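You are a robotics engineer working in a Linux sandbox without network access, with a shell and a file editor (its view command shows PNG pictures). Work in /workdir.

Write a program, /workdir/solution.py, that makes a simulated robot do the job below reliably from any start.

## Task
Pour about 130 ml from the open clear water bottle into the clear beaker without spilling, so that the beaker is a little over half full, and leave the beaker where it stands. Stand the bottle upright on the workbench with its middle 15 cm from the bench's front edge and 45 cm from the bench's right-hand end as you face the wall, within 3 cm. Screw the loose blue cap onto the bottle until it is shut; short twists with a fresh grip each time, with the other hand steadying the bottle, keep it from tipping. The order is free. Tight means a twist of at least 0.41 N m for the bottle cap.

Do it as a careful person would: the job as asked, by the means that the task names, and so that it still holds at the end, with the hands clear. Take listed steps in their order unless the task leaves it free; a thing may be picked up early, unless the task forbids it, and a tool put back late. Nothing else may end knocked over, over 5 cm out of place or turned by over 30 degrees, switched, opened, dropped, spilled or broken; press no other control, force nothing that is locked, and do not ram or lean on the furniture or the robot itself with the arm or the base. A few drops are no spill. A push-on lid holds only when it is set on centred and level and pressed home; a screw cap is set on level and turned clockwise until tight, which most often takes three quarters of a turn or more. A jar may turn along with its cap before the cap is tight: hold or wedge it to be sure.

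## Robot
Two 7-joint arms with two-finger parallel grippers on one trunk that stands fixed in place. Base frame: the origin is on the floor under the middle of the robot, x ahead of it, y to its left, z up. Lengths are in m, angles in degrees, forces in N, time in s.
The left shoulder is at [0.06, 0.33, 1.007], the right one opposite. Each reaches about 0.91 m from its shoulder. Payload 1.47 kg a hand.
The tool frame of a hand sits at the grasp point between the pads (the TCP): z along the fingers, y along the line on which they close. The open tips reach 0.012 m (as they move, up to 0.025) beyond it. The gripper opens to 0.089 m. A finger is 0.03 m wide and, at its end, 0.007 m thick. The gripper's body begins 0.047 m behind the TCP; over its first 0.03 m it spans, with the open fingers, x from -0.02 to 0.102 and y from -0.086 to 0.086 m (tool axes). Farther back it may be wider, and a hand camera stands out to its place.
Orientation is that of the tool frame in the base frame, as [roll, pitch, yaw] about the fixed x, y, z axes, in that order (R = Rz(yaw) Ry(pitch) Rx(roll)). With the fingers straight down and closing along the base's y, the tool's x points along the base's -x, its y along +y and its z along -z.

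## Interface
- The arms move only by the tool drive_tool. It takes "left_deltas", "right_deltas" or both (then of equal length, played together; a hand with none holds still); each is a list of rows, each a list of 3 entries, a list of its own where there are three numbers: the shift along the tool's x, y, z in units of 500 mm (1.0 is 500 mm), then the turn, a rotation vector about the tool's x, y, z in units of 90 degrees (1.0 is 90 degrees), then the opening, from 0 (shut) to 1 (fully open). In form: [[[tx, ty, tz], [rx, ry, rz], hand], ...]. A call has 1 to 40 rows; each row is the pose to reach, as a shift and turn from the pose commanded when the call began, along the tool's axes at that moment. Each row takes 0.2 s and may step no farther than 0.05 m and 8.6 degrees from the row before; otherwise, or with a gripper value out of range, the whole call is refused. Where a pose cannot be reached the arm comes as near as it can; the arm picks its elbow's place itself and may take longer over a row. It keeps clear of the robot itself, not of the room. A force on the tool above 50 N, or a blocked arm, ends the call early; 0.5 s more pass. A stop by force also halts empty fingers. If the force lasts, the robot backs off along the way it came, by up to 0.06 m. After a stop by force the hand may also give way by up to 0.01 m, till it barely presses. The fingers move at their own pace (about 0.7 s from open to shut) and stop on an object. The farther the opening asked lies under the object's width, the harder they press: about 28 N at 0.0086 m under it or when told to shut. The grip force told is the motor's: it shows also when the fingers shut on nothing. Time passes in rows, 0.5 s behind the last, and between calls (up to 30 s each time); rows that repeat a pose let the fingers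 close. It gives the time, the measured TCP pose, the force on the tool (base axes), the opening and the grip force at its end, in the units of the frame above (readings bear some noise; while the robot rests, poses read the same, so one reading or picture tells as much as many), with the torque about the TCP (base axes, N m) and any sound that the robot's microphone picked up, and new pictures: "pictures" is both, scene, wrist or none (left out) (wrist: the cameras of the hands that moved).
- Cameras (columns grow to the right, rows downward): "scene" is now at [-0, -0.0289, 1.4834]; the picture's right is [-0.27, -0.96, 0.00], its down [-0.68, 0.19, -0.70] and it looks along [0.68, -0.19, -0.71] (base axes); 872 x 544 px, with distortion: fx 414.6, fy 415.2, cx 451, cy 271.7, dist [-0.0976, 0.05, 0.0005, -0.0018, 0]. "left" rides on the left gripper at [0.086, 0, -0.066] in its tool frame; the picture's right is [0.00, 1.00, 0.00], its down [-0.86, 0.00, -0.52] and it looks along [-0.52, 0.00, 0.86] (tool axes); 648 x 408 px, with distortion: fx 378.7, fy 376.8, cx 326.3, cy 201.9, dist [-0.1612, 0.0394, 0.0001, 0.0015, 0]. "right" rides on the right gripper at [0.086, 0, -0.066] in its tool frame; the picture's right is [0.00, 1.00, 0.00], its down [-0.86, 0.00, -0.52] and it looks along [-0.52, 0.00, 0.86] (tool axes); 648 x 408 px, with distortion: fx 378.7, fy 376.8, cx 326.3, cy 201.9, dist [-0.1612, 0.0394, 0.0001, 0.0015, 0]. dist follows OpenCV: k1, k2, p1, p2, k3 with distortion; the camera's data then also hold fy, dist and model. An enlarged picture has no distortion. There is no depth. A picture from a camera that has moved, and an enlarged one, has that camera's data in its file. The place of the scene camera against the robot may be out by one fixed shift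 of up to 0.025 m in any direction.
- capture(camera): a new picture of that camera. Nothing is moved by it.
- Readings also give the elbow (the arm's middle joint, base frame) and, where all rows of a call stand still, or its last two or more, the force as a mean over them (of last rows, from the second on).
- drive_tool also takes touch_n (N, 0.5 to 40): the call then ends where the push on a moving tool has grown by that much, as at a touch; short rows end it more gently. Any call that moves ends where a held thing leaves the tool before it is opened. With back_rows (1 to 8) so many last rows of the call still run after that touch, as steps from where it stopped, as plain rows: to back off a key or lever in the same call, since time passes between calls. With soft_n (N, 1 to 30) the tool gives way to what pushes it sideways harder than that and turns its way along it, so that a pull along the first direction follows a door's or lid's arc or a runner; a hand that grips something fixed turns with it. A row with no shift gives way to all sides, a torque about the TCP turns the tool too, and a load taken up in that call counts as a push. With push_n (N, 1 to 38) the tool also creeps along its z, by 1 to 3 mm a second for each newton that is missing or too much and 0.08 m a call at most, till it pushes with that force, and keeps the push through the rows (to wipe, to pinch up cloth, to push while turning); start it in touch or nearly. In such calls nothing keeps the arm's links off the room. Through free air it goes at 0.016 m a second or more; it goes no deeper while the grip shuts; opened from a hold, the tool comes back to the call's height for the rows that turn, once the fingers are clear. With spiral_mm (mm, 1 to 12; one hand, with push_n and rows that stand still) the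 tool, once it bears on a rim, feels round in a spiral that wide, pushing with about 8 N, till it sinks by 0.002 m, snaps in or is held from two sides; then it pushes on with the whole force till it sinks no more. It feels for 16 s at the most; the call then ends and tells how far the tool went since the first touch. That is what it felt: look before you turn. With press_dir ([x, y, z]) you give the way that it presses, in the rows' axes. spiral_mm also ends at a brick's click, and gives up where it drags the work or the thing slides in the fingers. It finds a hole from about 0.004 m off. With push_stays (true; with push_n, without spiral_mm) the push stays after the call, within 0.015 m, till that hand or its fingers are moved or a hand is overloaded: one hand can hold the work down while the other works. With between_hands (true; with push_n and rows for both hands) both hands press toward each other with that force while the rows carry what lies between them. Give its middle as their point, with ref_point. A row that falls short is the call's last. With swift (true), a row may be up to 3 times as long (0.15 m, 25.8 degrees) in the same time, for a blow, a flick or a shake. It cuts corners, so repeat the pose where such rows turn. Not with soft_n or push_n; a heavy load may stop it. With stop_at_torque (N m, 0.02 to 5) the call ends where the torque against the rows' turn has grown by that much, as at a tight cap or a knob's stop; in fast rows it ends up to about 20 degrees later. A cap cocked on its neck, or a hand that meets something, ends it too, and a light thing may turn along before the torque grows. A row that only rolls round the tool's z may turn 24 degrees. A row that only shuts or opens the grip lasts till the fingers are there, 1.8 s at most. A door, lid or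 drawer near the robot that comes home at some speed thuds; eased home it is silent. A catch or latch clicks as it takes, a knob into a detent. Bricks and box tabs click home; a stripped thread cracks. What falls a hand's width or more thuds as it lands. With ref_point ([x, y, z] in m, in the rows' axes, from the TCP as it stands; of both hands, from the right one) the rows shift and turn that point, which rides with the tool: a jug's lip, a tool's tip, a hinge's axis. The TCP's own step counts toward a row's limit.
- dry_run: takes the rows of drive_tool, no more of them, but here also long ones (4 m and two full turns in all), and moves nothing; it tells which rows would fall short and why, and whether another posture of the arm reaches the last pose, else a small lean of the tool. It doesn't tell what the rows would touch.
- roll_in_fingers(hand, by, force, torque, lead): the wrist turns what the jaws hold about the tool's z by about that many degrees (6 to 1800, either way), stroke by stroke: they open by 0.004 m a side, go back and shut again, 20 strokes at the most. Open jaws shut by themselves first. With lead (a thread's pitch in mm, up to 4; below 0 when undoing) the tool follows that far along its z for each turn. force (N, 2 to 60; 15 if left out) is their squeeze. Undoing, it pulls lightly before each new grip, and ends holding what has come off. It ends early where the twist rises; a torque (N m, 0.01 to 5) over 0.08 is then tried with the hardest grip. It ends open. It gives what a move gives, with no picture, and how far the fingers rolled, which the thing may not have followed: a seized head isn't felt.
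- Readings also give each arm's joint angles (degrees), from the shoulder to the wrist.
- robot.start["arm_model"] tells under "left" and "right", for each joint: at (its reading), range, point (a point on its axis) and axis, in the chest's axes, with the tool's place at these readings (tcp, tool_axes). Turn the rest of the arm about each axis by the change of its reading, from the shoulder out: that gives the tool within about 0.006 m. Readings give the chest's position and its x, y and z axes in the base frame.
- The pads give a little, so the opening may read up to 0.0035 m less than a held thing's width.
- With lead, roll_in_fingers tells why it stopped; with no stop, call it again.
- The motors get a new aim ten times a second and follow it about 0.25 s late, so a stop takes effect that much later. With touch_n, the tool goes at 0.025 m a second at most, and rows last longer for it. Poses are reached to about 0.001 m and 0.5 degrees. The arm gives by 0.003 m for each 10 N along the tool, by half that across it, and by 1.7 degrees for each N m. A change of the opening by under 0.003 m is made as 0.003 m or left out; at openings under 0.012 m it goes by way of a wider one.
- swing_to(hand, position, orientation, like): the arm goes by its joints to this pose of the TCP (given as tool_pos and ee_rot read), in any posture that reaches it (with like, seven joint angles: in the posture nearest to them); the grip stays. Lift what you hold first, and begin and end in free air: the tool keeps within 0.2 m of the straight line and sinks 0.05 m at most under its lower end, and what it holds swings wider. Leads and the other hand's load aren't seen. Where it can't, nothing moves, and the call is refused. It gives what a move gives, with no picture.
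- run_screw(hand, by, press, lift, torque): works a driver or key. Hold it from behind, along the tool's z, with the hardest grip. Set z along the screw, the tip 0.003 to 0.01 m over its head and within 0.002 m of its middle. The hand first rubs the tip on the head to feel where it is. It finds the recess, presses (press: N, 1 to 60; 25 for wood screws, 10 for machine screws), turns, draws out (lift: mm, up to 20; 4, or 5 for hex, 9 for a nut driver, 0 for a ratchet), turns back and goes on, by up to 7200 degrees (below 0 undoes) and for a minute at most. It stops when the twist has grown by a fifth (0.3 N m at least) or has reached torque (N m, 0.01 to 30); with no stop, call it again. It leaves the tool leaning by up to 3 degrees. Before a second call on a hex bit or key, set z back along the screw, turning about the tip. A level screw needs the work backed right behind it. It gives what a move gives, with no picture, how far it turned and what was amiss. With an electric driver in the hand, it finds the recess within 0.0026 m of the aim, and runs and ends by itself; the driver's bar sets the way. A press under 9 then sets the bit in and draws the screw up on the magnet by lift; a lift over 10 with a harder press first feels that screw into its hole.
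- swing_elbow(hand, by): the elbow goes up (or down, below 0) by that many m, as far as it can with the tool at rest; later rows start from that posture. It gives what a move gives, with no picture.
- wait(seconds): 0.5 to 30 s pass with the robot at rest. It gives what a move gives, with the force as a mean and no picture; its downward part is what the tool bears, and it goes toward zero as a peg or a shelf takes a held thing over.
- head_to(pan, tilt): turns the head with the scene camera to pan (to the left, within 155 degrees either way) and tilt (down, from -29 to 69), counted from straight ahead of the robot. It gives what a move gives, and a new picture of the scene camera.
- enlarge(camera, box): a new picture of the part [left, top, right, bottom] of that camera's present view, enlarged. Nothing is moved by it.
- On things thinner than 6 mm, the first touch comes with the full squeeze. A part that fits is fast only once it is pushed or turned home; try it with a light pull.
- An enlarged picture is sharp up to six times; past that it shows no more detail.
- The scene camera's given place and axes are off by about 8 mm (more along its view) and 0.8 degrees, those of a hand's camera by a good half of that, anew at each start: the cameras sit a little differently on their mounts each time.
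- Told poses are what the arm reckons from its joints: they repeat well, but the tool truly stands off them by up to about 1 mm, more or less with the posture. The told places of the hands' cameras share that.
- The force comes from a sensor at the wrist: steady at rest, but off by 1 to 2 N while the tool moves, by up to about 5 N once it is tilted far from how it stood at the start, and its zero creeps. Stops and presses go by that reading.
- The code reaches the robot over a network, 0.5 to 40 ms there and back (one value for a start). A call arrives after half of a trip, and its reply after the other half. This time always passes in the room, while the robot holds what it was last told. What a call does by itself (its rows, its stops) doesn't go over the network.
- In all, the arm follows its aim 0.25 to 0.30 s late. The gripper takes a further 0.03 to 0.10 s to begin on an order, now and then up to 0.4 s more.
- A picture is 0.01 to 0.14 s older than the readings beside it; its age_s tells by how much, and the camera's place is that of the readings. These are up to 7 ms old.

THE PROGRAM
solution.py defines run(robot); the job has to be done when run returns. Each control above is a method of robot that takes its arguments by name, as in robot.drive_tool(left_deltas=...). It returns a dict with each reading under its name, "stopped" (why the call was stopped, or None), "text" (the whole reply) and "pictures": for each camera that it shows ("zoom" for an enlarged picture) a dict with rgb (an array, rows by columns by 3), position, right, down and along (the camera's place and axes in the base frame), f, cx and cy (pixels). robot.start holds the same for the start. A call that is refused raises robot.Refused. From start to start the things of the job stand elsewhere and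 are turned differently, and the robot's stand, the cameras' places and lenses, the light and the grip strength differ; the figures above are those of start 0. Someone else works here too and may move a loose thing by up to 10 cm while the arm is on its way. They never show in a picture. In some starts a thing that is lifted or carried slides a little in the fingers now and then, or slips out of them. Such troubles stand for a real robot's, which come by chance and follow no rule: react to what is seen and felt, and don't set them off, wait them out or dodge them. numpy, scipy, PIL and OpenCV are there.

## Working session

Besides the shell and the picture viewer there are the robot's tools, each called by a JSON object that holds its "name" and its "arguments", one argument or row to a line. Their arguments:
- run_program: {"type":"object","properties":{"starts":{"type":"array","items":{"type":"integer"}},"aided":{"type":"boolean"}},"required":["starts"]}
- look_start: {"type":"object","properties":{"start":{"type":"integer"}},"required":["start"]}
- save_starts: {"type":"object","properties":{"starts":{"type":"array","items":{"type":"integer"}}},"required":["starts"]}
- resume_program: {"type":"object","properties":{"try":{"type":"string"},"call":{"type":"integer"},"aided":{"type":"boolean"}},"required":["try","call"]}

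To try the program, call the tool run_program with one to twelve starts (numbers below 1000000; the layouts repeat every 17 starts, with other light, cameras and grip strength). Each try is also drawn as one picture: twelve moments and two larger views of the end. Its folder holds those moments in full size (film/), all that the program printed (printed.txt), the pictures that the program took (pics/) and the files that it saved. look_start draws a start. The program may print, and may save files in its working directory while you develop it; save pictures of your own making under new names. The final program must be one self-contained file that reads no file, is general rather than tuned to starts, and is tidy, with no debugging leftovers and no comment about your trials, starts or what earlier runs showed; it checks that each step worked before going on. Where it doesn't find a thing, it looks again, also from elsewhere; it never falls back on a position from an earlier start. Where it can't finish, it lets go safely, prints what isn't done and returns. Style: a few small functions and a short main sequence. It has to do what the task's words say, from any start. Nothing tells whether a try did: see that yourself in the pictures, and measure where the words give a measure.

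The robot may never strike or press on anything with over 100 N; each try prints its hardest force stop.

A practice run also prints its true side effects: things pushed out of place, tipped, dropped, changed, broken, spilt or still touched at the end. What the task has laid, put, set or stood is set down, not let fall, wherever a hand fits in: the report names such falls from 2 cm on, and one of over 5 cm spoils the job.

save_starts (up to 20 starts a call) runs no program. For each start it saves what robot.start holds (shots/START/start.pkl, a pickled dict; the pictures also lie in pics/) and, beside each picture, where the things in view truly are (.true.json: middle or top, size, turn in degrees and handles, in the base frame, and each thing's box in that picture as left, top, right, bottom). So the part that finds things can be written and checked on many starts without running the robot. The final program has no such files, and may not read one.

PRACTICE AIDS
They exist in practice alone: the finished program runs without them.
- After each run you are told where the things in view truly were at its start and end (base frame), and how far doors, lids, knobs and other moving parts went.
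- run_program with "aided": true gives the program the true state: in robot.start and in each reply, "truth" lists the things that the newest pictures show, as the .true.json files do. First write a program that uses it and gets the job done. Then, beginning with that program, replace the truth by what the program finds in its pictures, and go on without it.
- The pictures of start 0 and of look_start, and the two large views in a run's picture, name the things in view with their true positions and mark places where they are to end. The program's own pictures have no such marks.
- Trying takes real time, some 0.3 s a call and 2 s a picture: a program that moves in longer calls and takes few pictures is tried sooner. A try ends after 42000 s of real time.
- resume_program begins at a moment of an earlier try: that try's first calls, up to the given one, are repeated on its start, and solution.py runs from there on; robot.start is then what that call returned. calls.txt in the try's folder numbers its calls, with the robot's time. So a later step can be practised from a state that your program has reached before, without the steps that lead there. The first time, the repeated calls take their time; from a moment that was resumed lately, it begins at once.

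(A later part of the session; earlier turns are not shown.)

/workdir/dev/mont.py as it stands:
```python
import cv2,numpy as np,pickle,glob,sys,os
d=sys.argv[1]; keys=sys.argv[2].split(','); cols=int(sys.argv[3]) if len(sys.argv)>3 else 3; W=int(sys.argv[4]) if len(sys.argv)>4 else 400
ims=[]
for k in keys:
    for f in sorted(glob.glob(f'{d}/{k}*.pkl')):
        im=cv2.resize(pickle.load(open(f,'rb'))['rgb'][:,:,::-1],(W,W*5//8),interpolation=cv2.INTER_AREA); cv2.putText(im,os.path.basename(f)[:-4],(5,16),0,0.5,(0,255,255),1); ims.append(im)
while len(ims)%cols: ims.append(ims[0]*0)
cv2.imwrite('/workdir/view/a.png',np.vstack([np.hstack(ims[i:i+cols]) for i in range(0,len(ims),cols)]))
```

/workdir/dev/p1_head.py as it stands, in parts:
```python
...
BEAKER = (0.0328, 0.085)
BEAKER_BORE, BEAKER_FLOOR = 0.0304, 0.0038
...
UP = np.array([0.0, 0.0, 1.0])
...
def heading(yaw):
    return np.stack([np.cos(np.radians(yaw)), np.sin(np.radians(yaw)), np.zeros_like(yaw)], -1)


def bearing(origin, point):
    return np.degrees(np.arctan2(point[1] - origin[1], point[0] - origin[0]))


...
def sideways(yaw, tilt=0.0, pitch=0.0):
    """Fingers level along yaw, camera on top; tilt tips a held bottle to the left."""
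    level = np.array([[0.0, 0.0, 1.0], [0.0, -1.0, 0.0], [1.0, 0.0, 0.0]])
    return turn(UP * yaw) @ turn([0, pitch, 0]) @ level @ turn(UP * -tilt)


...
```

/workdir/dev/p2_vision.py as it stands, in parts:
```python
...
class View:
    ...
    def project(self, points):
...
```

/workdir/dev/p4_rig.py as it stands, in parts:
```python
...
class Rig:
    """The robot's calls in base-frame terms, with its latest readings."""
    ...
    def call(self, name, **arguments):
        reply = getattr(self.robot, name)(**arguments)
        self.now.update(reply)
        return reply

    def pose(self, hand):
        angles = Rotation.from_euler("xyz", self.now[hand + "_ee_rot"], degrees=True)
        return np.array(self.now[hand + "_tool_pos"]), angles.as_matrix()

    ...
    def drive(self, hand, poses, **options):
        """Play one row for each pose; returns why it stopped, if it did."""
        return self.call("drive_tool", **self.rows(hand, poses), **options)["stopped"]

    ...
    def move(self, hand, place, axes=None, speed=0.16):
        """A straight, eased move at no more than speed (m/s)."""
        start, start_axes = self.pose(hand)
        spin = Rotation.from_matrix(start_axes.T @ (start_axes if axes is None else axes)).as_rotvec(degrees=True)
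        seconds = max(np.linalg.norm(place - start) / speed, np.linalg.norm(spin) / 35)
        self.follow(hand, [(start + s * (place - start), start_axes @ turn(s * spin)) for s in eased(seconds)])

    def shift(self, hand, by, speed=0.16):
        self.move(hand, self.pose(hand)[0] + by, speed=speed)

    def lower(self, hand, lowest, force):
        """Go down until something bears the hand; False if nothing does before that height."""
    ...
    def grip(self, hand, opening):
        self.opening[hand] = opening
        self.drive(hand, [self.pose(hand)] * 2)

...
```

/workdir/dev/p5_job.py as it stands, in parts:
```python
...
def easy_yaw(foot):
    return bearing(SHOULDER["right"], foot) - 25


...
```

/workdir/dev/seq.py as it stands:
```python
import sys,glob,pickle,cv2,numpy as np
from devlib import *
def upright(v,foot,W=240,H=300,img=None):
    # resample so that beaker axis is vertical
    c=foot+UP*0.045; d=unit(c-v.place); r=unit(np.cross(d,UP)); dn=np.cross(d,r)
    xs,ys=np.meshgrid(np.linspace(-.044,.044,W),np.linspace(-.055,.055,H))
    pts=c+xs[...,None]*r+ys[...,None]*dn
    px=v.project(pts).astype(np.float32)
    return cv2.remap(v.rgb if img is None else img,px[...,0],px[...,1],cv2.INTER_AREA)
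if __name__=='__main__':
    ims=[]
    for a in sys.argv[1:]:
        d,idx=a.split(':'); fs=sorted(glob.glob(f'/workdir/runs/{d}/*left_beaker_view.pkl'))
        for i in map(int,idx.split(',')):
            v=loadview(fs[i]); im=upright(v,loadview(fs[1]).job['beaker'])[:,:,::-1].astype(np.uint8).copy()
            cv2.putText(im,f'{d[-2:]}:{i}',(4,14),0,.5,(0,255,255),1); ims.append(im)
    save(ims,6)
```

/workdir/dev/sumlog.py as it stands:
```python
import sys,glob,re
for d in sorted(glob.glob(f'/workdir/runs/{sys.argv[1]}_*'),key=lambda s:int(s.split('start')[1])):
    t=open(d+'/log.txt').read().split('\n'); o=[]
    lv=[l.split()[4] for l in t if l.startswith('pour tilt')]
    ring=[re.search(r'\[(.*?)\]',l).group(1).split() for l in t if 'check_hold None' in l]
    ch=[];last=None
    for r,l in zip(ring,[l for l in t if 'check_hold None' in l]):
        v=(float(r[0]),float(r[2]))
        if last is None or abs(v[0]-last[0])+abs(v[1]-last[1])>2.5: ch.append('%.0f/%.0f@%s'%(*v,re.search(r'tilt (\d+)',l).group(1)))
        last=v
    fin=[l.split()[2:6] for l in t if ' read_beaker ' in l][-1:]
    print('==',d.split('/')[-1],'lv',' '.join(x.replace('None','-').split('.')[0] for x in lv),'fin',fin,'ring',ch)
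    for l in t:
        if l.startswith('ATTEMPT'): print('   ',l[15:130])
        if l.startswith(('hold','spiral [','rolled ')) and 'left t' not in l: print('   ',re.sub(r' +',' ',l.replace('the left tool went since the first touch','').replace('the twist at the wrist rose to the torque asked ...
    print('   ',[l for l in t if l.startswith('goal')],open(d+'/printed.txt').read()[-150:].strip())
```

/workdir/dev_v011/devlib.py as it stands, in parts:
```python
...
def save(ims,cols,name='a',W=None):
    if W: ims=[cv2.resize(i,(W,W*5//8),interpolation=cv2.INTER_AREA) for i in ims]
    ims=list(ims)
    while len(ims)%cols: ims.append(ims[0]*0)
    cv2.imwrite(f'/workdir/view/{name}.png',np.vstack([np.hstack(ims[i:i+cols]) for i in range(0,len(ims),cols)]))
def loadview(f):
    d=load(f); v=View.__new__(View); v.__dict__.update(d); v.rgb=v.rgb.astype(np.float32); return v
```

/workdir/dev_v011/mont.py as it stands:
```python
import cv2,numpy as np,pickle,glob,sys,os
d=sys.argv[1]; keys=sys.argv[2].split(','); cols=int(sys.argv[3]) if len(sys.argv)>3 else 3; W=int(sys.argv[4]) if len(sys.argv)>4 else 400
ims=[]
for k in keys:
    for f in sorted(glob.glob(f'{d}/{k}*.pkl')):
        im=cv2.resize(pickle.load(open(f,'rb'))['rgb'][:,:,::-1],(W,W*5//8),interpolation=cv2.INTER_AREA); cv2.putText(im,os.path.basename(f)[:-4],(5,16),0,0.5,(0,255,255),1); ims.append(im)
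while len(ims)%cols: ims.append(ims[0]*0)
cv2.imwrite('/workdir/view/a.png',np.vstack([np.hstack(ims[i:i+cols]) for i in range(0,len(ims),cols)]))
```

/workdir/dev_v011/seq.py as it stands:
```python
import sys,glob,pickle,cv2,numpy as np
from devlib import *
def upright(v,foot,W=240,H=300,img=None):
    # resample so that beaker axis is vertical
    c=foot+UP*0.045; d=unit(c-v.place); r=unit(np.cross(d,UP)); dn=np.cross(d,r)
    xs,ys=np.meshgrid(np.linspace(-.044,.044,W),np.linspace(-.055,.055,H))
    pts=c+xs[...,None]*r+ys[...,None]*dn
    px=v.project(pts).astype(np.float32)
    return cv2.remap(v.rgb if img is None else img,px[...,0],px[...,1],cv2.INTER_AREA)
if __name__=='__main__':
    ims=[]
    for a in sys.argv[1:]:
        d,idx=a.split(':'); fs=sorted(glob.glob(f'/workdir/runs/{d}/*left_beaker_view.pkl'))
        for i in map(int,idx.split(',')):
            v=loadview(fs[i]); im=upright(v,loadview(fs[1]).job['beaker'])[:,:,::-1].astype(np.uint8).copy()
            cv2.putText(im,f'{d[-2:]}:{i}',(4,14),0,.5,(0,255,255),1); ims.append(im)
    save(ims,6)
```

{"name": "run_program", "arguments": {
  "starts": [35,38,41,43,47,48]
}}

```text
start 35: the program ran to its end; ended at 204 s after 144 calls; force stops 0; side effects: none; picture: runs/012_start35/film.png
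truly, at the start (base frame, m): water bottle middle [0.593, -0.046, 0.944], turned 149.0 degrees; beaker middle [0.62, -0.341, 0.893], turned 40.0 degrees; workbench middle [0.9, 0.6, 0.425], turned -90.0 degrees
truly, at the end (base frame, m): water bottle middle [0.65, 0.064, 0.944], turned 144.0 degrees; beaker middle [0.62, -0.341, 0.893], turned 40.0 degrees; workbench middle [0.9, 0.6, 0.425], turned -90.0 degrees
truly, parts that move: solder spool turns from 0 (shut) to 360 (open) degrees: -0 at the start, -0 to -0 on the way, -0 at the end; temperature dial turns from -100 (shut) to 100 (open) degrees: 0 at the start, 0 to 0 on the way, 0 at the end; right bay's plus spring slides from 0 (shut) to 2 (open) mm: -0 at the start, -0 to -0 on the way, -0 at the end; servo tester switch turns from -12 (shut) to 12 (open) degrees: -12 at the start, -12 to -12 on the way, -12 at the end; servo tester dial turns from -90 (shut) to 90 (open) degrees: 0 at the start, 0 to 0 on the way, 0 at the end; station switch turns from -12 (shut) to 12 (open) degrees: -12 at the start, -12 to -12 on the way, -12 at the end
Done: about 136 ml poured, the cap tight and the bottle at its place.

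start 38: the program ran to its end; ended at 198 s after 134 calls; force stops 0; side effects: none; picture: runs/012_start38/film.png
truly, at the start (base frame, m): water bottle middle [0.637, 0.009, 0.944], turned 95.0 degrees; beaker middle [0.827, -0.184, 0.893], turned -106.0 degrees; workbench middle [1.0, 0.7, 0.425], turned -90.0 degrees
truly, at the end (base frame, m): water bottle middle [0.75, 0.162, 0.944], turned 101.0 degrees; beaker middle [0.827, -0.184, 0.893], turned -106.0 degrees; workbench middle [1.0, 0.7, 0.425], turned -90.0 degrees
truly, parts that move: solder spool turns from 0 (shut) to 360 (open) degrees: -0 at the start, -0 to -0 on the way, -0 at the end; left bay's plus spring slides from 0 (shut) to 2 (open) mm: -0 at the start, -0 to -0 on the way, -0 at the end; right bay's plus spring slides from 0 (shut) to 2 (open) mm: -0 at the start, -0 to -0 on the way, -0 at the end; servo tester switch turns from -12 (shut) to 12 (open) degrees: -12 at the start, -12 to -12 on the way, -12 at the end; encoder knob turns from 0 (shut) to 360 (open) degrees: 0 at the start, 0 to 0 on the way, 0 at the end; servo tester dial turns from -90 (shut) to 90 (open) degrees: 0 at the start, 0 to 0 on the way, 0 at the end; station switch turns from -12 (shut) to 12 (open) degrees: -12 at the start, -12 to -12 on the way, -12 at the end; temperature dial turns from -100 (shut) to 100 (open) degrees: 0 at the start, 0 to 0 on the way, 0 at the end
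Done: about 129 ml poured, the cap tight and the bottle at its place.

start 41: the program ran to its end; ended at 201 s after 137 calls; force stops 0; side effects: none; picture: runs/012_start41/film.png
truly, at the start (base frame, m): water bottle middle [0.769, 0.007, 0.944], turned 25.0 degrees; beaker middle [0.7, -0.11, 0.893], turned 121.0 degrees; workbench middle [1.0, 0.7, 0.425], turned -90.0 degrees
truly, at the end (base frame, m): water bottle middle [0.752, 0.164, 0.944], turned 55.0 degrees; beaker middle [0.7, -0.11, 0.893], turned 121.0 degrees; workbench middle [1.0, 0.7, 0.425], turned -90.0 degrees; bottle cap middle [0.752, 0.164, 1.034], turned -40.0 degrees
truly, parts that move: solder spool turns from 0 (shut) to 360 (open) degrees: -0 at the start, -0 to -0 on the way, -0 at the end; left bay's plus spring slides from 0 (shut) to 2 (open) mm: -0 at the start, -0 to -0 on the way, -0 at the end; temperature dial turns from -100 (shut) to 100 (open) degrees: 0 at the start, 0 to 0 on the way, 0 at the end; right bay's plus spring slides from 0 (shut) to 2 (open) mm: -0 at the start, -0 to -0 on the way, -0 at the end; servo tester switch turns from -12 (shut) to 12 (open) degrees: -12 at the start, -12 to -12 on the way, -12 at the end; servo tester dial turns from -90 (shut) to 90 (open) degrees: 0 at the start, 0 to 0 on the way, 0 at the end; encoder knob turns from 0 (shut) to 360 (open) degrees: 0 at the start, 0 to 0 on the way, 0 at the end; station switch turns from -12 (shut) to 12 (open) degrees: -12 at the start, -12 to -12 on the way, -12 at the end
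Done: about 132 ml poured, the cap tight and the bottle at its place.

start 43: the program ran to its end; ended at 201 s after 135 calls; force stops 0; side effects: none; picture: runs/012_start43/film.png
truly, at the start (base frame, m): water bottle middle [0.548, 0.002, 0.944], turned -19.0 degrees; beaker middle [0.669, -0.281, 0.893], turned 56.0 degrees; workbench middle [0.9, 0.65, 0.425], turned -90.0 degrees
truly, at the end (base frame, m): water bottle middle [0.651, 0.112, 0.944], turned -3.0 degrees; beaker middle [0.669, -0.281, 0.893], turned 56.0 degrees; workbench middle [0.9, 0.65, 0.425], turned -90.0 degrees; bottle cap middle [0.651, 0.112, 1.034], turned -43.0 degrees
truly, parts that move: solder spool turns from 0 (shut) to 360 (open) degrees: -0 at the start, -0 to -0 on the way, -0 at the end; temperature dial turns from -100 (shut) to 100 (open) degrees: 0 at the start, 0 to 0 on the way, 0 at the end; left bay's plus spring slides from 0 (shut) to 2 (open) mm: -0 at the start, -0 to -0 on the way, -0 at the end; right bay's plus spring slides from 0 (shut) to 2 (open) mm: -0 at the start, -0 to -0 on the way, -0 at the end; servo tester switch turns from -12 (shut) to 12 (open) degrees: -12 at the start, -12 to -12 on the way, -12 at the end; servo tester dial turns from -90 (shut) to 90 (open) degrees: 0 at the start, 0 to 0 on the way, 0 at the end; encoder knob turns from 0 (shut) to 360 (open) degrees: 0 at the start, 0 to 0 on the way, 0 at the end; station switch turns from -12 (shut) to 12 (open) degrees: -12 at the start, -12 to -12 on the way, -12 at the end
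Done: about 134 ml poured, the cap tight and the bottle at its place.

start 47: the program ran to its end; ended at 196 s after 135 calls; force stops 0; side effects: none; picture: runs/012_start47/film.png
truly, at the start (base frame, m): water bottle middle [0.613, -0.03, 0.944], turned 162.0 degrees; beaker middle [0.75, -0.158, 0.893], turned -4.0 degrees; workbench middle [0.95, 0.65, 0.425], turned -90.0 degrees
truly, at the end (base frame, m): water bottle middle [0.699, 0.113, 0.944], turned 174.0 degrees; beaker middle [0.75, -0.158, 0.893], turned -4.0 degrees; workbench middle [0.95, 0.65, 0.425], turned -90.0 degrees; bottle cap middle [0.699, 0.113, 1.034], turned -39.0 degrees
truly, parts that move: solder spool turns from 0 (shut) to 360 (open) degrees: -0 at the start, -0 to -0 on the way, -0 at the end; temperature dial turns from -100 (shut) to 100 (open) degrees: 0 at the start, 0 to 0 on the way, 0 at the end; left bay's plus spring slides from 0 (shut) to 2 (open) mm: -0 at the start, -0 to -0 on the way, -0 at the end; right bay's plus spring slides from 0 (shut) to 2 (open) mm: -0 at the start, -0 to -0 on the way, -0 at the end; servo tester switch turns from -12 (shut) to 12 (open) degrees: -12 at the start, -12 to -12 on the way, -12 at the end; encoder knob turns from 0 (shut) to 360 (open) degrees: 0 at the start, 0 to 0 on the way, 0 at the end; station switch turns from -12 (shut) to 12 (open) degrees: -12 at the start, -12 to -12 on the way, -12 at the end
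Done: about 132 ml poured, the cap tight and the bottle at its place.

start 48: the program ran to its end; ended at 641 s after 360 calls; force stops 0; side effects: none; picture: runs/012_start48/film.png
truly, at the start (base frame, m): water bottle middle [0.612, 0.031, 0.944], turned -126.0 degrees; beaker middle [0.583, -0.072, 0.893], turned 24.0 degrees; workbench middle [0.9, 0.7, 0.425], turned -90.0 degrees
truly, at the end (base frame, m): water bottle middle [0.644, 0.16, 0.944], turned -118.0 degrees; beaker middle [0.583, -0.072, 0.893], turned 24.0 degrees; workbench middle [0.9, 0.7, 0.425], turned -90.0 degrees; bottle cap middle [0.644, 0.16, 1.034], turned -121.0 degrees
truly, parts that move: solder spool turns from 0 (shut) to 360 (open) degrees: -0 at the start, -0 to -0 on the way, -0 at the end; right bay's plus spring slides from 0 (shut) to 2 (open) mm: -0 at the start, -0 to -0 on the way, -0 at the end; left bay's plus spring slides from 0 (shut) to 2 (open) mm: -0 at the start, -0 to -0 on the way, -0 at the end; servo tester switch turns from -12 (shut) to 12 (open) degrees: -12 at the start, -12 to -12 on the way, -12 at the end; servo tester dial turns from -90 (shut) to 90 (open) degrees: 0 at the start, 0 to 0 on the way, 0 at the end; encoder knob turns from 0 (shut) to 360 (open) degrees: 0 at the start, 0 to 0 on the way, 0 at the end; temperature dial turns from -100 (shut) to 100 (open) degrees: 0 at the start, 0 to 0 on the way, 0 at the end; station switch turns from -12 (shut) to 12 (open) degrees: -12 at the start, -12 to -12 on the way, -12 at the end
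Done: about 130 ml poured, the cap tight and the bottle at its place.
```

```bash
cd /workdir/dev; python3 sumlog.py 012; cat > fin.py <<'EOF'
from seq import *
ims=[];ims2=[]
for d in sorted(glob.glob(f'/workdir/runs/{sys.argv[1]}_*'),key=lambda s:int(s.split('start')[1])):
    fs=sorted(glob.glob(d+'/*left_beaker_view.pkl'))
    if not fs: continue
    v=loadview(fs[-1]); im=upright(v,v.job['beaker'])[:,:,::-1].astype(np.uint8).copy(); cv2.putText(im,d.split('start')[1],(4,14),0,.5,(0,255,255),1); ims.append(im)
    e=glob.glob(d+'/*scene_end.pkl')
    if e: v=loadview(e[0]); ims2.append(upright(v,v.job['beaker'])[:,:,::-1].astype(np.uint8).copy())
save(ims+ims2,6)
EOF
python3 fin.py 012
```

```text
== 012_start35 lv - - - - - - - 15 33 50 68 87 97 112 116 121 125 132 fin [['135.784', '0.272', '135.331', '136.331']] ring ['76/3@0', '75/-0@55']
    hold [0.0007 0.0013 0.0295] bottle [0.547 0.2028 0.85 ] depth 0.012943723831093878
    rolled 257.0 4 TQ
    ['goal [0.6485 0.0635 0.85  ] time 199.1'] Done: about 136 ml poured, the cap tight and the bottle at its place.
== 012_start38 lv - - - - - - - 25 39 52 73 88 103 111 119 127 fin [['129.374', '0.252', '129.693', '129.193']] ring ['75/2@0']
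    hold [0.0004 0.0005 0.0284] bottle [0.6503 0.2032 0.85 ] depth 0.01165535651901295
    rolled 253.0 4 TQ
    ['goal [0.7502 0.1618 0.85  ] time 192.7'] Done: about 129 ml poured, the cap tight and the bottle at its place.
== 012_start41 lv - - - - - - - 32 37 52 71 88 101 111 118 122 127 fin [['132.189', '0.259', '131.358', '132.858']] ring ['73/1@0']
    hold [0.0007 0.0016 0.0294] bottle [0.6499 0.1998 0.85 ] depth 0.012686108465504553
    rolled 253.0 4 TQ
    ['goal [0.7518 0.1643 0.85  ] time 196.1'] Done: about 132 ml poured, the cap tight and the bottle at its place.
== 012_start43 lv - - - - - - - 23 37 50 69 88 103 113 115 123 134 fin [['134.321', '0.276', '133.823', '134.823']] ring ['74/3@0']
    hold [0.0005 0.0009 0.0282] bottle [0.5525 0.1996 0.85 ] depth 0.011981530933768525
    rolled 256.0 4 TQ
    ['goal [0.6518 0.1129 0.85  ] time 195.5'] Done: about 134 ml poured, the cap tight and the bottle at its place.
== 012_start47 lv - - - - - - - - 39 54 73 88 97 109 116 124 128 fin [['131.759', '0.261', '133.295', '130.295']] ring ['74/3@0']
    hold [0.0006 0.0015 0.029 ] bottle [0.599 0.2006 0.85 ] depth 0.0030117524488864067
    rolled 266.0 4 TQ
    ['goal [0.7008 0.1125 0.85  ] time 191.3'] Done: about 132 ml poured, the cap tight and the bottle at its place.
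== 012_start48 lv - - - - - - - - 36 51 73 88 99 108 115 124 130 fin [['130.390', '0.263', '129.609', '131.109']] ring ['77/1@0']
    cap_bottle the left hand was stopped in row 6 (left hand): the held thing left the tool; the commanded pose is now 
    hold [0.0005 0.0011 0.0258] bottle [0.5513 0.2025 0.85 ] depth 0.0009009500403469595
    hold [0.0004 0.0011 0.0257] bottle [0.5513 0.2027 0.85 ] depth 0.0007485953741526163
    hold [0.0004 0.0011 0.0257] bottle [0.5511 0.2027 0.85 ] depth 0.0007782149066146715
    cap_bottle the cap did not go onto the neck
    hold [0.0003 0.0004 0.0278] bottle [0.5509 0.2003 0.85 ] depth 0.0007633535414657278
    hold [0.0002 0.0004 0.0278] bottle [0.5509 0.2005 0.85 ] depth 0.0007541657328327123
    hold [0.0002 0.0004 0.0277] bottle [0.5507 0.2002 0.85 ] depth 0.0005598046215173902
    cap_bottle the cap did not go onto the neck
    cap_bottle the left hand was stopped in row 16 (left hand): the held thing left the tool; the commanded pose is now
    hold [0.0003 0.0007 0.0269] bottle [0.5458 0.1974 0.85 ] depth 0.010448841241980755
    rolled 258.0 4 TQ
    ['goal [0.6496 0.1626 0.85  ] time 635.6'] Done: about 130 ml poured, the cap tight and the bottle at its place.
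```

View /workdir/view/a.png

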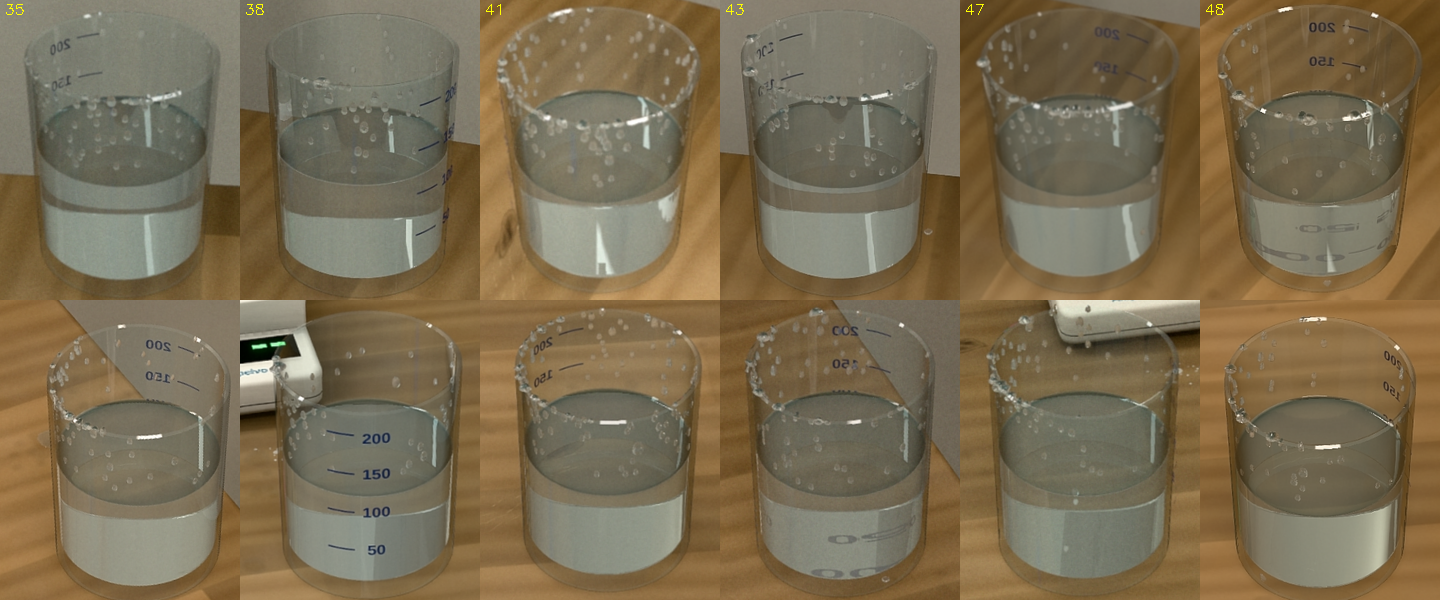

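```bash
cd /workdir/dev; cat > unwrap.py <<'EOF'
from devlib import *
def unwrap(v,foot,radius,near,W=300,Hh=425):
    b=bearing(v.place,foot)+(180 if near else 0)
    a=b+np.linspace(-75,75,W)*(1 if near else -1); z=np.linspace(.09,.005,Hh)
    pts=foot+radius*heading(a)[None]+z[:,None,None]*UP
    px=v.project(pts).astype(np.float32); im=cv2.remap(v.rgb,px[...,0],px[...,1],cv2.INTER_LINEAR)[:,:,::-1]
    im=np.clip((im-im.mean())*1.8+128,0,255).astype(np.uint8).copy()
    for ml in (50,100,130,150,200):
        h=BEAKER_FLOOR+ml*1e-6/(np.pi*BEAKER_BORE**2); y=int(round((.09-h)/.085*(Hh-1)))
        im[y,::4]=(0,0,255) if ml==130 else (0,255,0)
    y=int(round((.09-.085)/.085*(Hh-1))); im[y,::4]=(255,255,0)
    return im
if __name__=='__main__':
    ims=[]
    for s,near in ((48,0),(35,0),(38,1),(47,0)):
        v=loadview(sorted(glob.glob(f'/workdir/runs/012_start{s}/*left_beaker_view.pkl'))[-1]); v0=loadview(sorted(glob.glob(f'/workdir/runs/012_start{s}/*left_beaker_view.pkl'))[1])
        ims.append(np.vstack([unwrap(v0,v.job['beaker'],BEAKER[0],near),unwrap(v,v.job['beaker'],BEAKER_BORE,near)]))
    save(ims,4)
EOF
python3 unwrap.py
```

```text
(no output)
```

View /workdir/view/a.png

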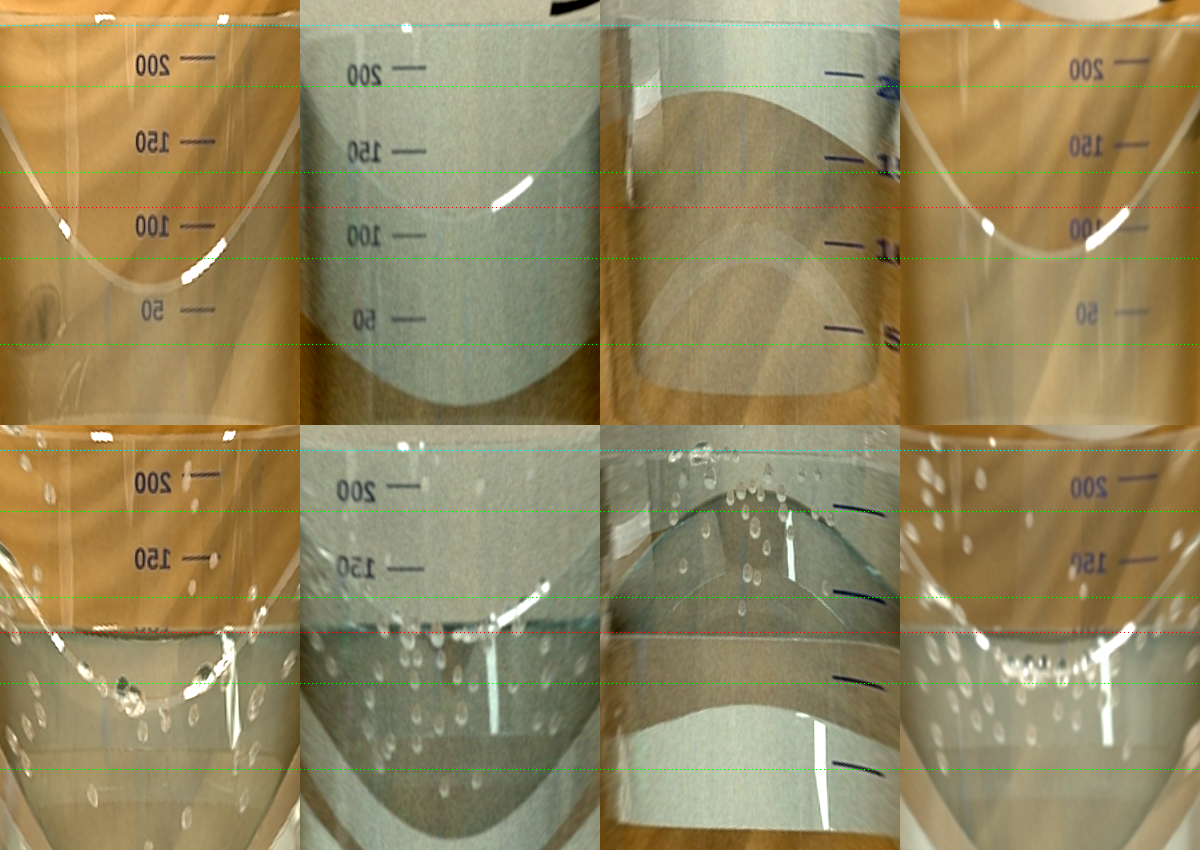

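```bash
cd /workdir/dev; grep -E -A3 -B3 'ATTEMPT' ../runs/012_start48/log.txt | grep -E 'take_cap|ATTEMPT|STOP|SOUND|find_cap|regrip' | cut -c1-140; grep -E 'find_cap|take_cap' ../runs/012_start48/log.txt | cut -c1-70 | tr '\n' ';'; ls ../runs/012_start48/*.pkl | xargs -n1 basename | tail -n +48 | grep -E 'cap|neck' | tr '\n' ' '; tail -12 ../runs/012_start41/calls.txt | cut -c1-120; grep -n 'held thing' -B1 ../runs/012_start48/calls.txt | cut -c1-200
```

```text
   STOP drive_tool 140.8 stopped in row 6 (left hand): the held thing left the tool; the commanded pose is now the measured one
   SOUND None
ATTEMPT FAILED cap_bottle the left hand was stopped in row 6 (left hand): the held thing left the tool; the commanded pose is now the measur
#51 find_cap None  
#52 find_cap [611.6 345.9 841.2]  
   STOP drive_tool 147.8 stopped in row 2 (right hand): the force on the tool changed by as much as was asked; the commanded pose now lies o
ATTEMPT FAILED cap_bottle the cap did not go onto the neck
   STOP drive_tool 293.9 stopped in row 6 (left hand): the force on the tool changed by as much as was asked; the commanded pose now lies on
   STOP drive_tool 294.9 stopped in row 2 (left hand): the force on the tool changed by as much as was asked; the commanded pose now lies on
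   STOP drive_tool 304.6 stopped in row 2 (right hand): the force on the tool changed by as much as was asked; the commanded pose now lies o
ATTEMPT FAILED cap_bottle the cap did not go onto the neck
   STOP drive_tool 432.4 stopped in row 6 (left hand): the force on the tool changed by as much as was asked; the commanded pose now lies on
   STOP drive_tool 433.4 stopped in row 2 (left hand): the force on the tool changed by as much as was asked; the commanded pose now lies on
   STOP drive_tool 443.1 stopped in row 2 (right hand): the force on the tool changed by as much as was asked; the commanded pose now lies o
   STOP drive_tool 485.4 stopped in row 16 (left hand): the held thing left the tool; the commanded pose is now the measured one
   SOUND None
ATTEMPT FAILED cap_bottle the left hand was stopped in row 16 (left hand): the held thing left the tool; the commanded pose is now the measu
#71 find_cap None  
#72 find_cap None  
#73 find_cap None  
#4 find_cap None  ;#5 find_cap [648.1 287.  839.2]  ;#49 find_cap [641.8 279.4 848.1]  ;#50 find_cap [641.1 278.7 848.9]  ;#50 take_cap None   t112.1 [640.7 278.4 906.8] q[-2, 25, 8, 94, -4, 61;#51 find_cap None  ;#52 find_cap [611.6 345.9 841.2]  ;#55 find_cap [615.3 339.4 849.3]  ;#56 find_cap [614.5 338.8 849.4]  ;#56 take_cap None   t184.8 [614.3 339.1 905.9] q[-5, 19, 5, 103, -2, 5;#62 find_cap [631.6 392.2 848.9]  ;#63 find_cap [630.7 391.2 849.1]  ;#63 take_cap None   t331.9 [630.3 391.5 907.2] q[-5, 23, -1, 97, 1, 60;#69 find_cap [629.1 392.6 848.7]  ;#70 find_cap [628.5 391.8 849.2]  ;#70 take_cap None   t470.0 [628.3 391.9 906.2] q[-3, 22, -3, 98, 1, 60;#71 find_cap None  ;#72 find_cap None  ;#73 find_cap None  ;#74 find_cap [693.7  99.2 856.7]  ;#77 find_cap None  ;#78 find_cap None  ;#79 find_cap None  ;#80 find_cap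 None  ;#81 find_cap [697.6 100.3 857.1]  ;#82 find_cap None  ;#83 find_cap None  ;#84 find_cap [618.7 401.6 845.4]  ;#85 find_cap [628.8 398.3 848.6]  ;#86 find_cap [628.  397.6 848.9]  ;#86 take_cap None   t554.1 [628.4 397.6 906. ] q[-3, 23, -4, 97, 2, 60;049_left_look_at_cap.pkl 050_left_look_at_cap.pkl 055_left_look_at_cap.pkl 056_left_look_at_cap.pkl 057_left_look_at_neck.pkl 058_left_look_at_neck.pkl 059_left_look_at_neck.pkl 062_left_look_at_cap.pkl 063_left_look_at_cap.pkl 064_left_look_at_neck.pkl 065_left_look_at_neck.pkl 066_left_look_at_neck.pkl 069_left_look_at_cap.pkl 070_left_look_at_cap.pkl 077_left_look_at_cap.pkl 082_left_look_at_cap.pkl 085_left_look_at_cap.pkl 086_left_look_at_cap.pkl 087_left_look_at_neck.pkl 088_left_look_at_neck.pkl 126 179.7 s drive_tool
127 183.3 s drive_tool
128 184.4 s drive_tool
129 185.8 s drive_tool
130 187.9 s drive_tool
131 189.3 s drive_tool
132 189.3 s capture
133 190.9 s drive_tool
134 194.7 s drive_tool
135 196.1 s drive_tool
136 201.2 s swing_to
137 201.2 s enlarge
```

```bash
cd /workdir/dev; python3 mont.py ../runs/012_start48 050,052,055,056,057,071,072,074,077,084,085,087 4 360; grep -E '^#(7[1-9]|8[0-6]) ' ../runs/012_start48/log.txt | cut -c1-100 | grep -v find_cap
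```

```text
#74 set_down None   t499.0 [549.8 201.1 924.9] q[34, 39, 25, 106, -146, 67, 146] g0.0612
#75 find_bottle [551.  201.1 849. ]  
#75 find_beaker None 0.034 
#76 find_bottle [551.  201.9 848.6]  
#76 find_beaker None  
#76 take_bottle None   t517.7 [551.  201.8 940.9] q[33, 38, 27, 106, -145, 65, 145] g0.0612
#86 take_cap None   t554.1 [628.4 397.6 906. ] q[-3, 23, -4, 97, 2, 60, 92] g0.0335
#86 carry None   t557.6 [549.7 201.6 979.9] q[32, 33, 28, 107, -143, 61, 143] g0.0619
#86 set_down None   t562.3 [549.3 201.7 937.8] q[33, 38, 27, 107, -146, 66, 146] g0.0619
#86 regrip None   t566.1 [550.5 201.8 925.2] q[33, 39, 27, 106, -146, 66, 146] g0.0616
```

View /workdir/view/a.png

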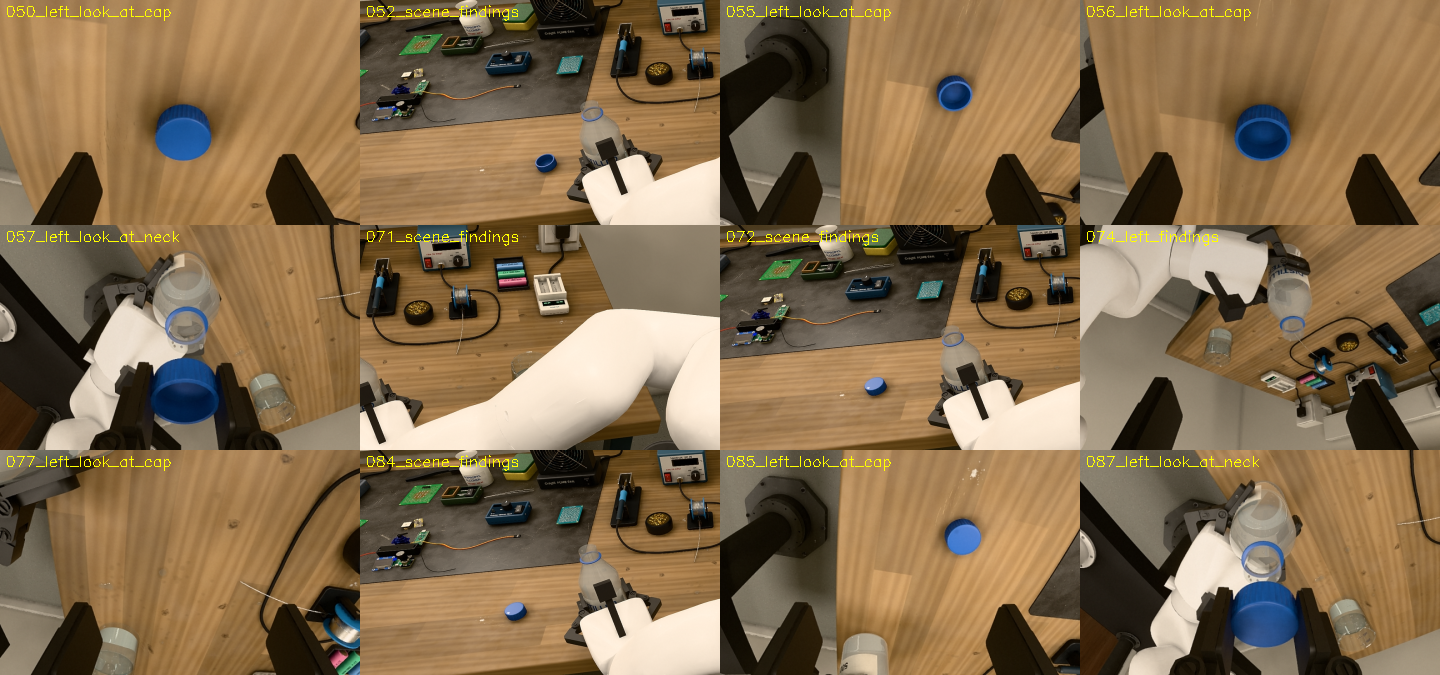

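```bash
cd /workdir/dev; cp ../solution.py /workdir/dev/sol_012.py; cat > x_dump.py <<'EOF'

def L(*a): print(*a)
def show(*a): pass
DBG=[]
def run(robot):
    robot.start.setdefault('pictures',{})
    rig=Rig(robot); print(rig.pose('right')[0])
    foot=np.array(BEAKER_AT); yaw=easy_yaw(foot)
    def load():
        place, axes = rig.pose('right'); f=[]
        for rise in (0.002, 0.001, 0.0,0.002,0.001,0.0):
            rig.drive('right', [(place + UP * rise, axes)] * 6); f.append(-rig.now['right_ft_force'][2])
        return np.mean(f)/9.81*1000
    rig.move('right',foot+UP*.15-.08*heading(yaw),sideways(yaw))
    rig.move('right',foot+UP*.09); t0=load()
    rig.move('right',foot+UP*.07); rig.grip('right',0); rig.shift('right',UP*.02,.05); w1=load()
    rig.move('right',foot+UP*.15+[0,-.05,0],speed=.06)
    rig.move('right',rig.pose('right')[0],sideways(yaw,135)); rig.call('wait',seconds=4)
    rig.move('right',foot+UP*.15,sideways(yaw)); rig.move('right',foot+UP*.09); w2=load()
    rig.lower('right',.91,3); rig.grip('right',1); rig.move('right',foot+UP*.09); t1=load()
    print('grams: tare %.1f full %.1f empty %.1f tare %.1f -> water %.1f'%(t0,w1,w2,t1,(w1-t0)-(w2-t1)))
EOF
mk(){ cat p1_head.py p2_vision.py p3_find.py p4_rig.py p5_job.py p6_cap.py > ../solution.py; echo "BEAKER_AT=$1" >> ../solution.py; cat x_dump.py >> ../solution.py; }; mk "[.7,-.11,.85]"
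```

```text
(no output)
```

{"name": "resume_program", "arguments": {
  "try": "runs/012_start41",
  "call": 134
}}

```text
start 41: the program ran to its end; ended at 270 s after 38 calls; force stops 0; side effects: spilled 116 ml or g; something was spilt; picture: runs/013_start41/film.png
truly, at the start (base frame, m): water bottle middle [0.769, 0.007, 0.944], turned 25.0 degrees; beaker middle [0.7, -0.11, 0.893], turned 121.0 degrees; workbench middle [1.0, 0.7, 0.425], turned -90.0 degrees
truly, at the end (base frame, m): water bottle middle [0.753, 0.164, 0.944], turned 54.0 degrees; beaker middle [0.7, -0.109, 0.893], turned 121.0 degrees; workbench middle [1.0, 0.7, 0.425], turned -90.0 degrees; solder wire middle [0.938, 0.048, 0.876]; bottle cap middle [0.753, 0.164, 1.033], turned -45.0 degrees; cell charger middle [0.98, -0.155, 0.868], turned -90.0 degrees; solder spool middle [0.97, 0.045, 0.888], turned to -0.0 degrees (shut 0.0, open 360.0); iron cord middle [0.952, 0.068, 0.857]; solder reel stand middle [0.97, 0.045, 0.874], turned -90.0 degrees; left bay's plus spring middle [1.027, -0.142, 0.88], slid to -0.0 (shut 0.0, open 0.002); right bay's plus spring middle [1.027, -0.168, 0.88], slid to -0.0 (shut 0.0, open 0.002); lithium cell middle [1.048, -0.075, 0.862], turned -90.0 degrees; brass tip cleaner middle [0.96, 0.14, 0.863], turned -90.0 degrees; lithium cell middle [1.083, -0.075, 0.862], turned -90.0 degrees; cell tray middle [1.1, -0.075, 0.855], turned -90.0 degrees; lithium cell middle [1.117, -0.075, 0.862], turned -90.0 degrees
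truly, parts that move: solder spool turns from 0 (shut) to 360 (open) degrees: -0 at the start, -0 to -0 on the way, -0 at the end; temperature dial turns from -100 (shut) to 100 (open) degrees: 0 at the start, 0 to 0 on the way, 0 at the end; servo tester switch turns from -12 (shut) to 12 (open) degrees: -12 at the start, -12 to -12 on the way, -12 at the end; servo tester dial turns from -90 (shut) to 90 (open) degrees: 0 at the start, 0 to 0 on the way, 0 at the end; station switch turns from -12 (shut) to 12 (open) degrees: -12 at the start, -12 to -12 on the way, -12 at the end; left bay's plus spring slides from 0 (shut) to 2 (open) mm: -0 at the start, -0 to -0 on the way, -0 at the end; right bay's plus spring slides from 0 (shut) to 2 (open) mm: -0 at the start, -0 to -0 on the way, -0 at the end
[ 0.4782 -0.1514  1.1352]
grams: tare -3.4 full 135.9 empty 27.2 tare -5.1 -> water 107.0
```

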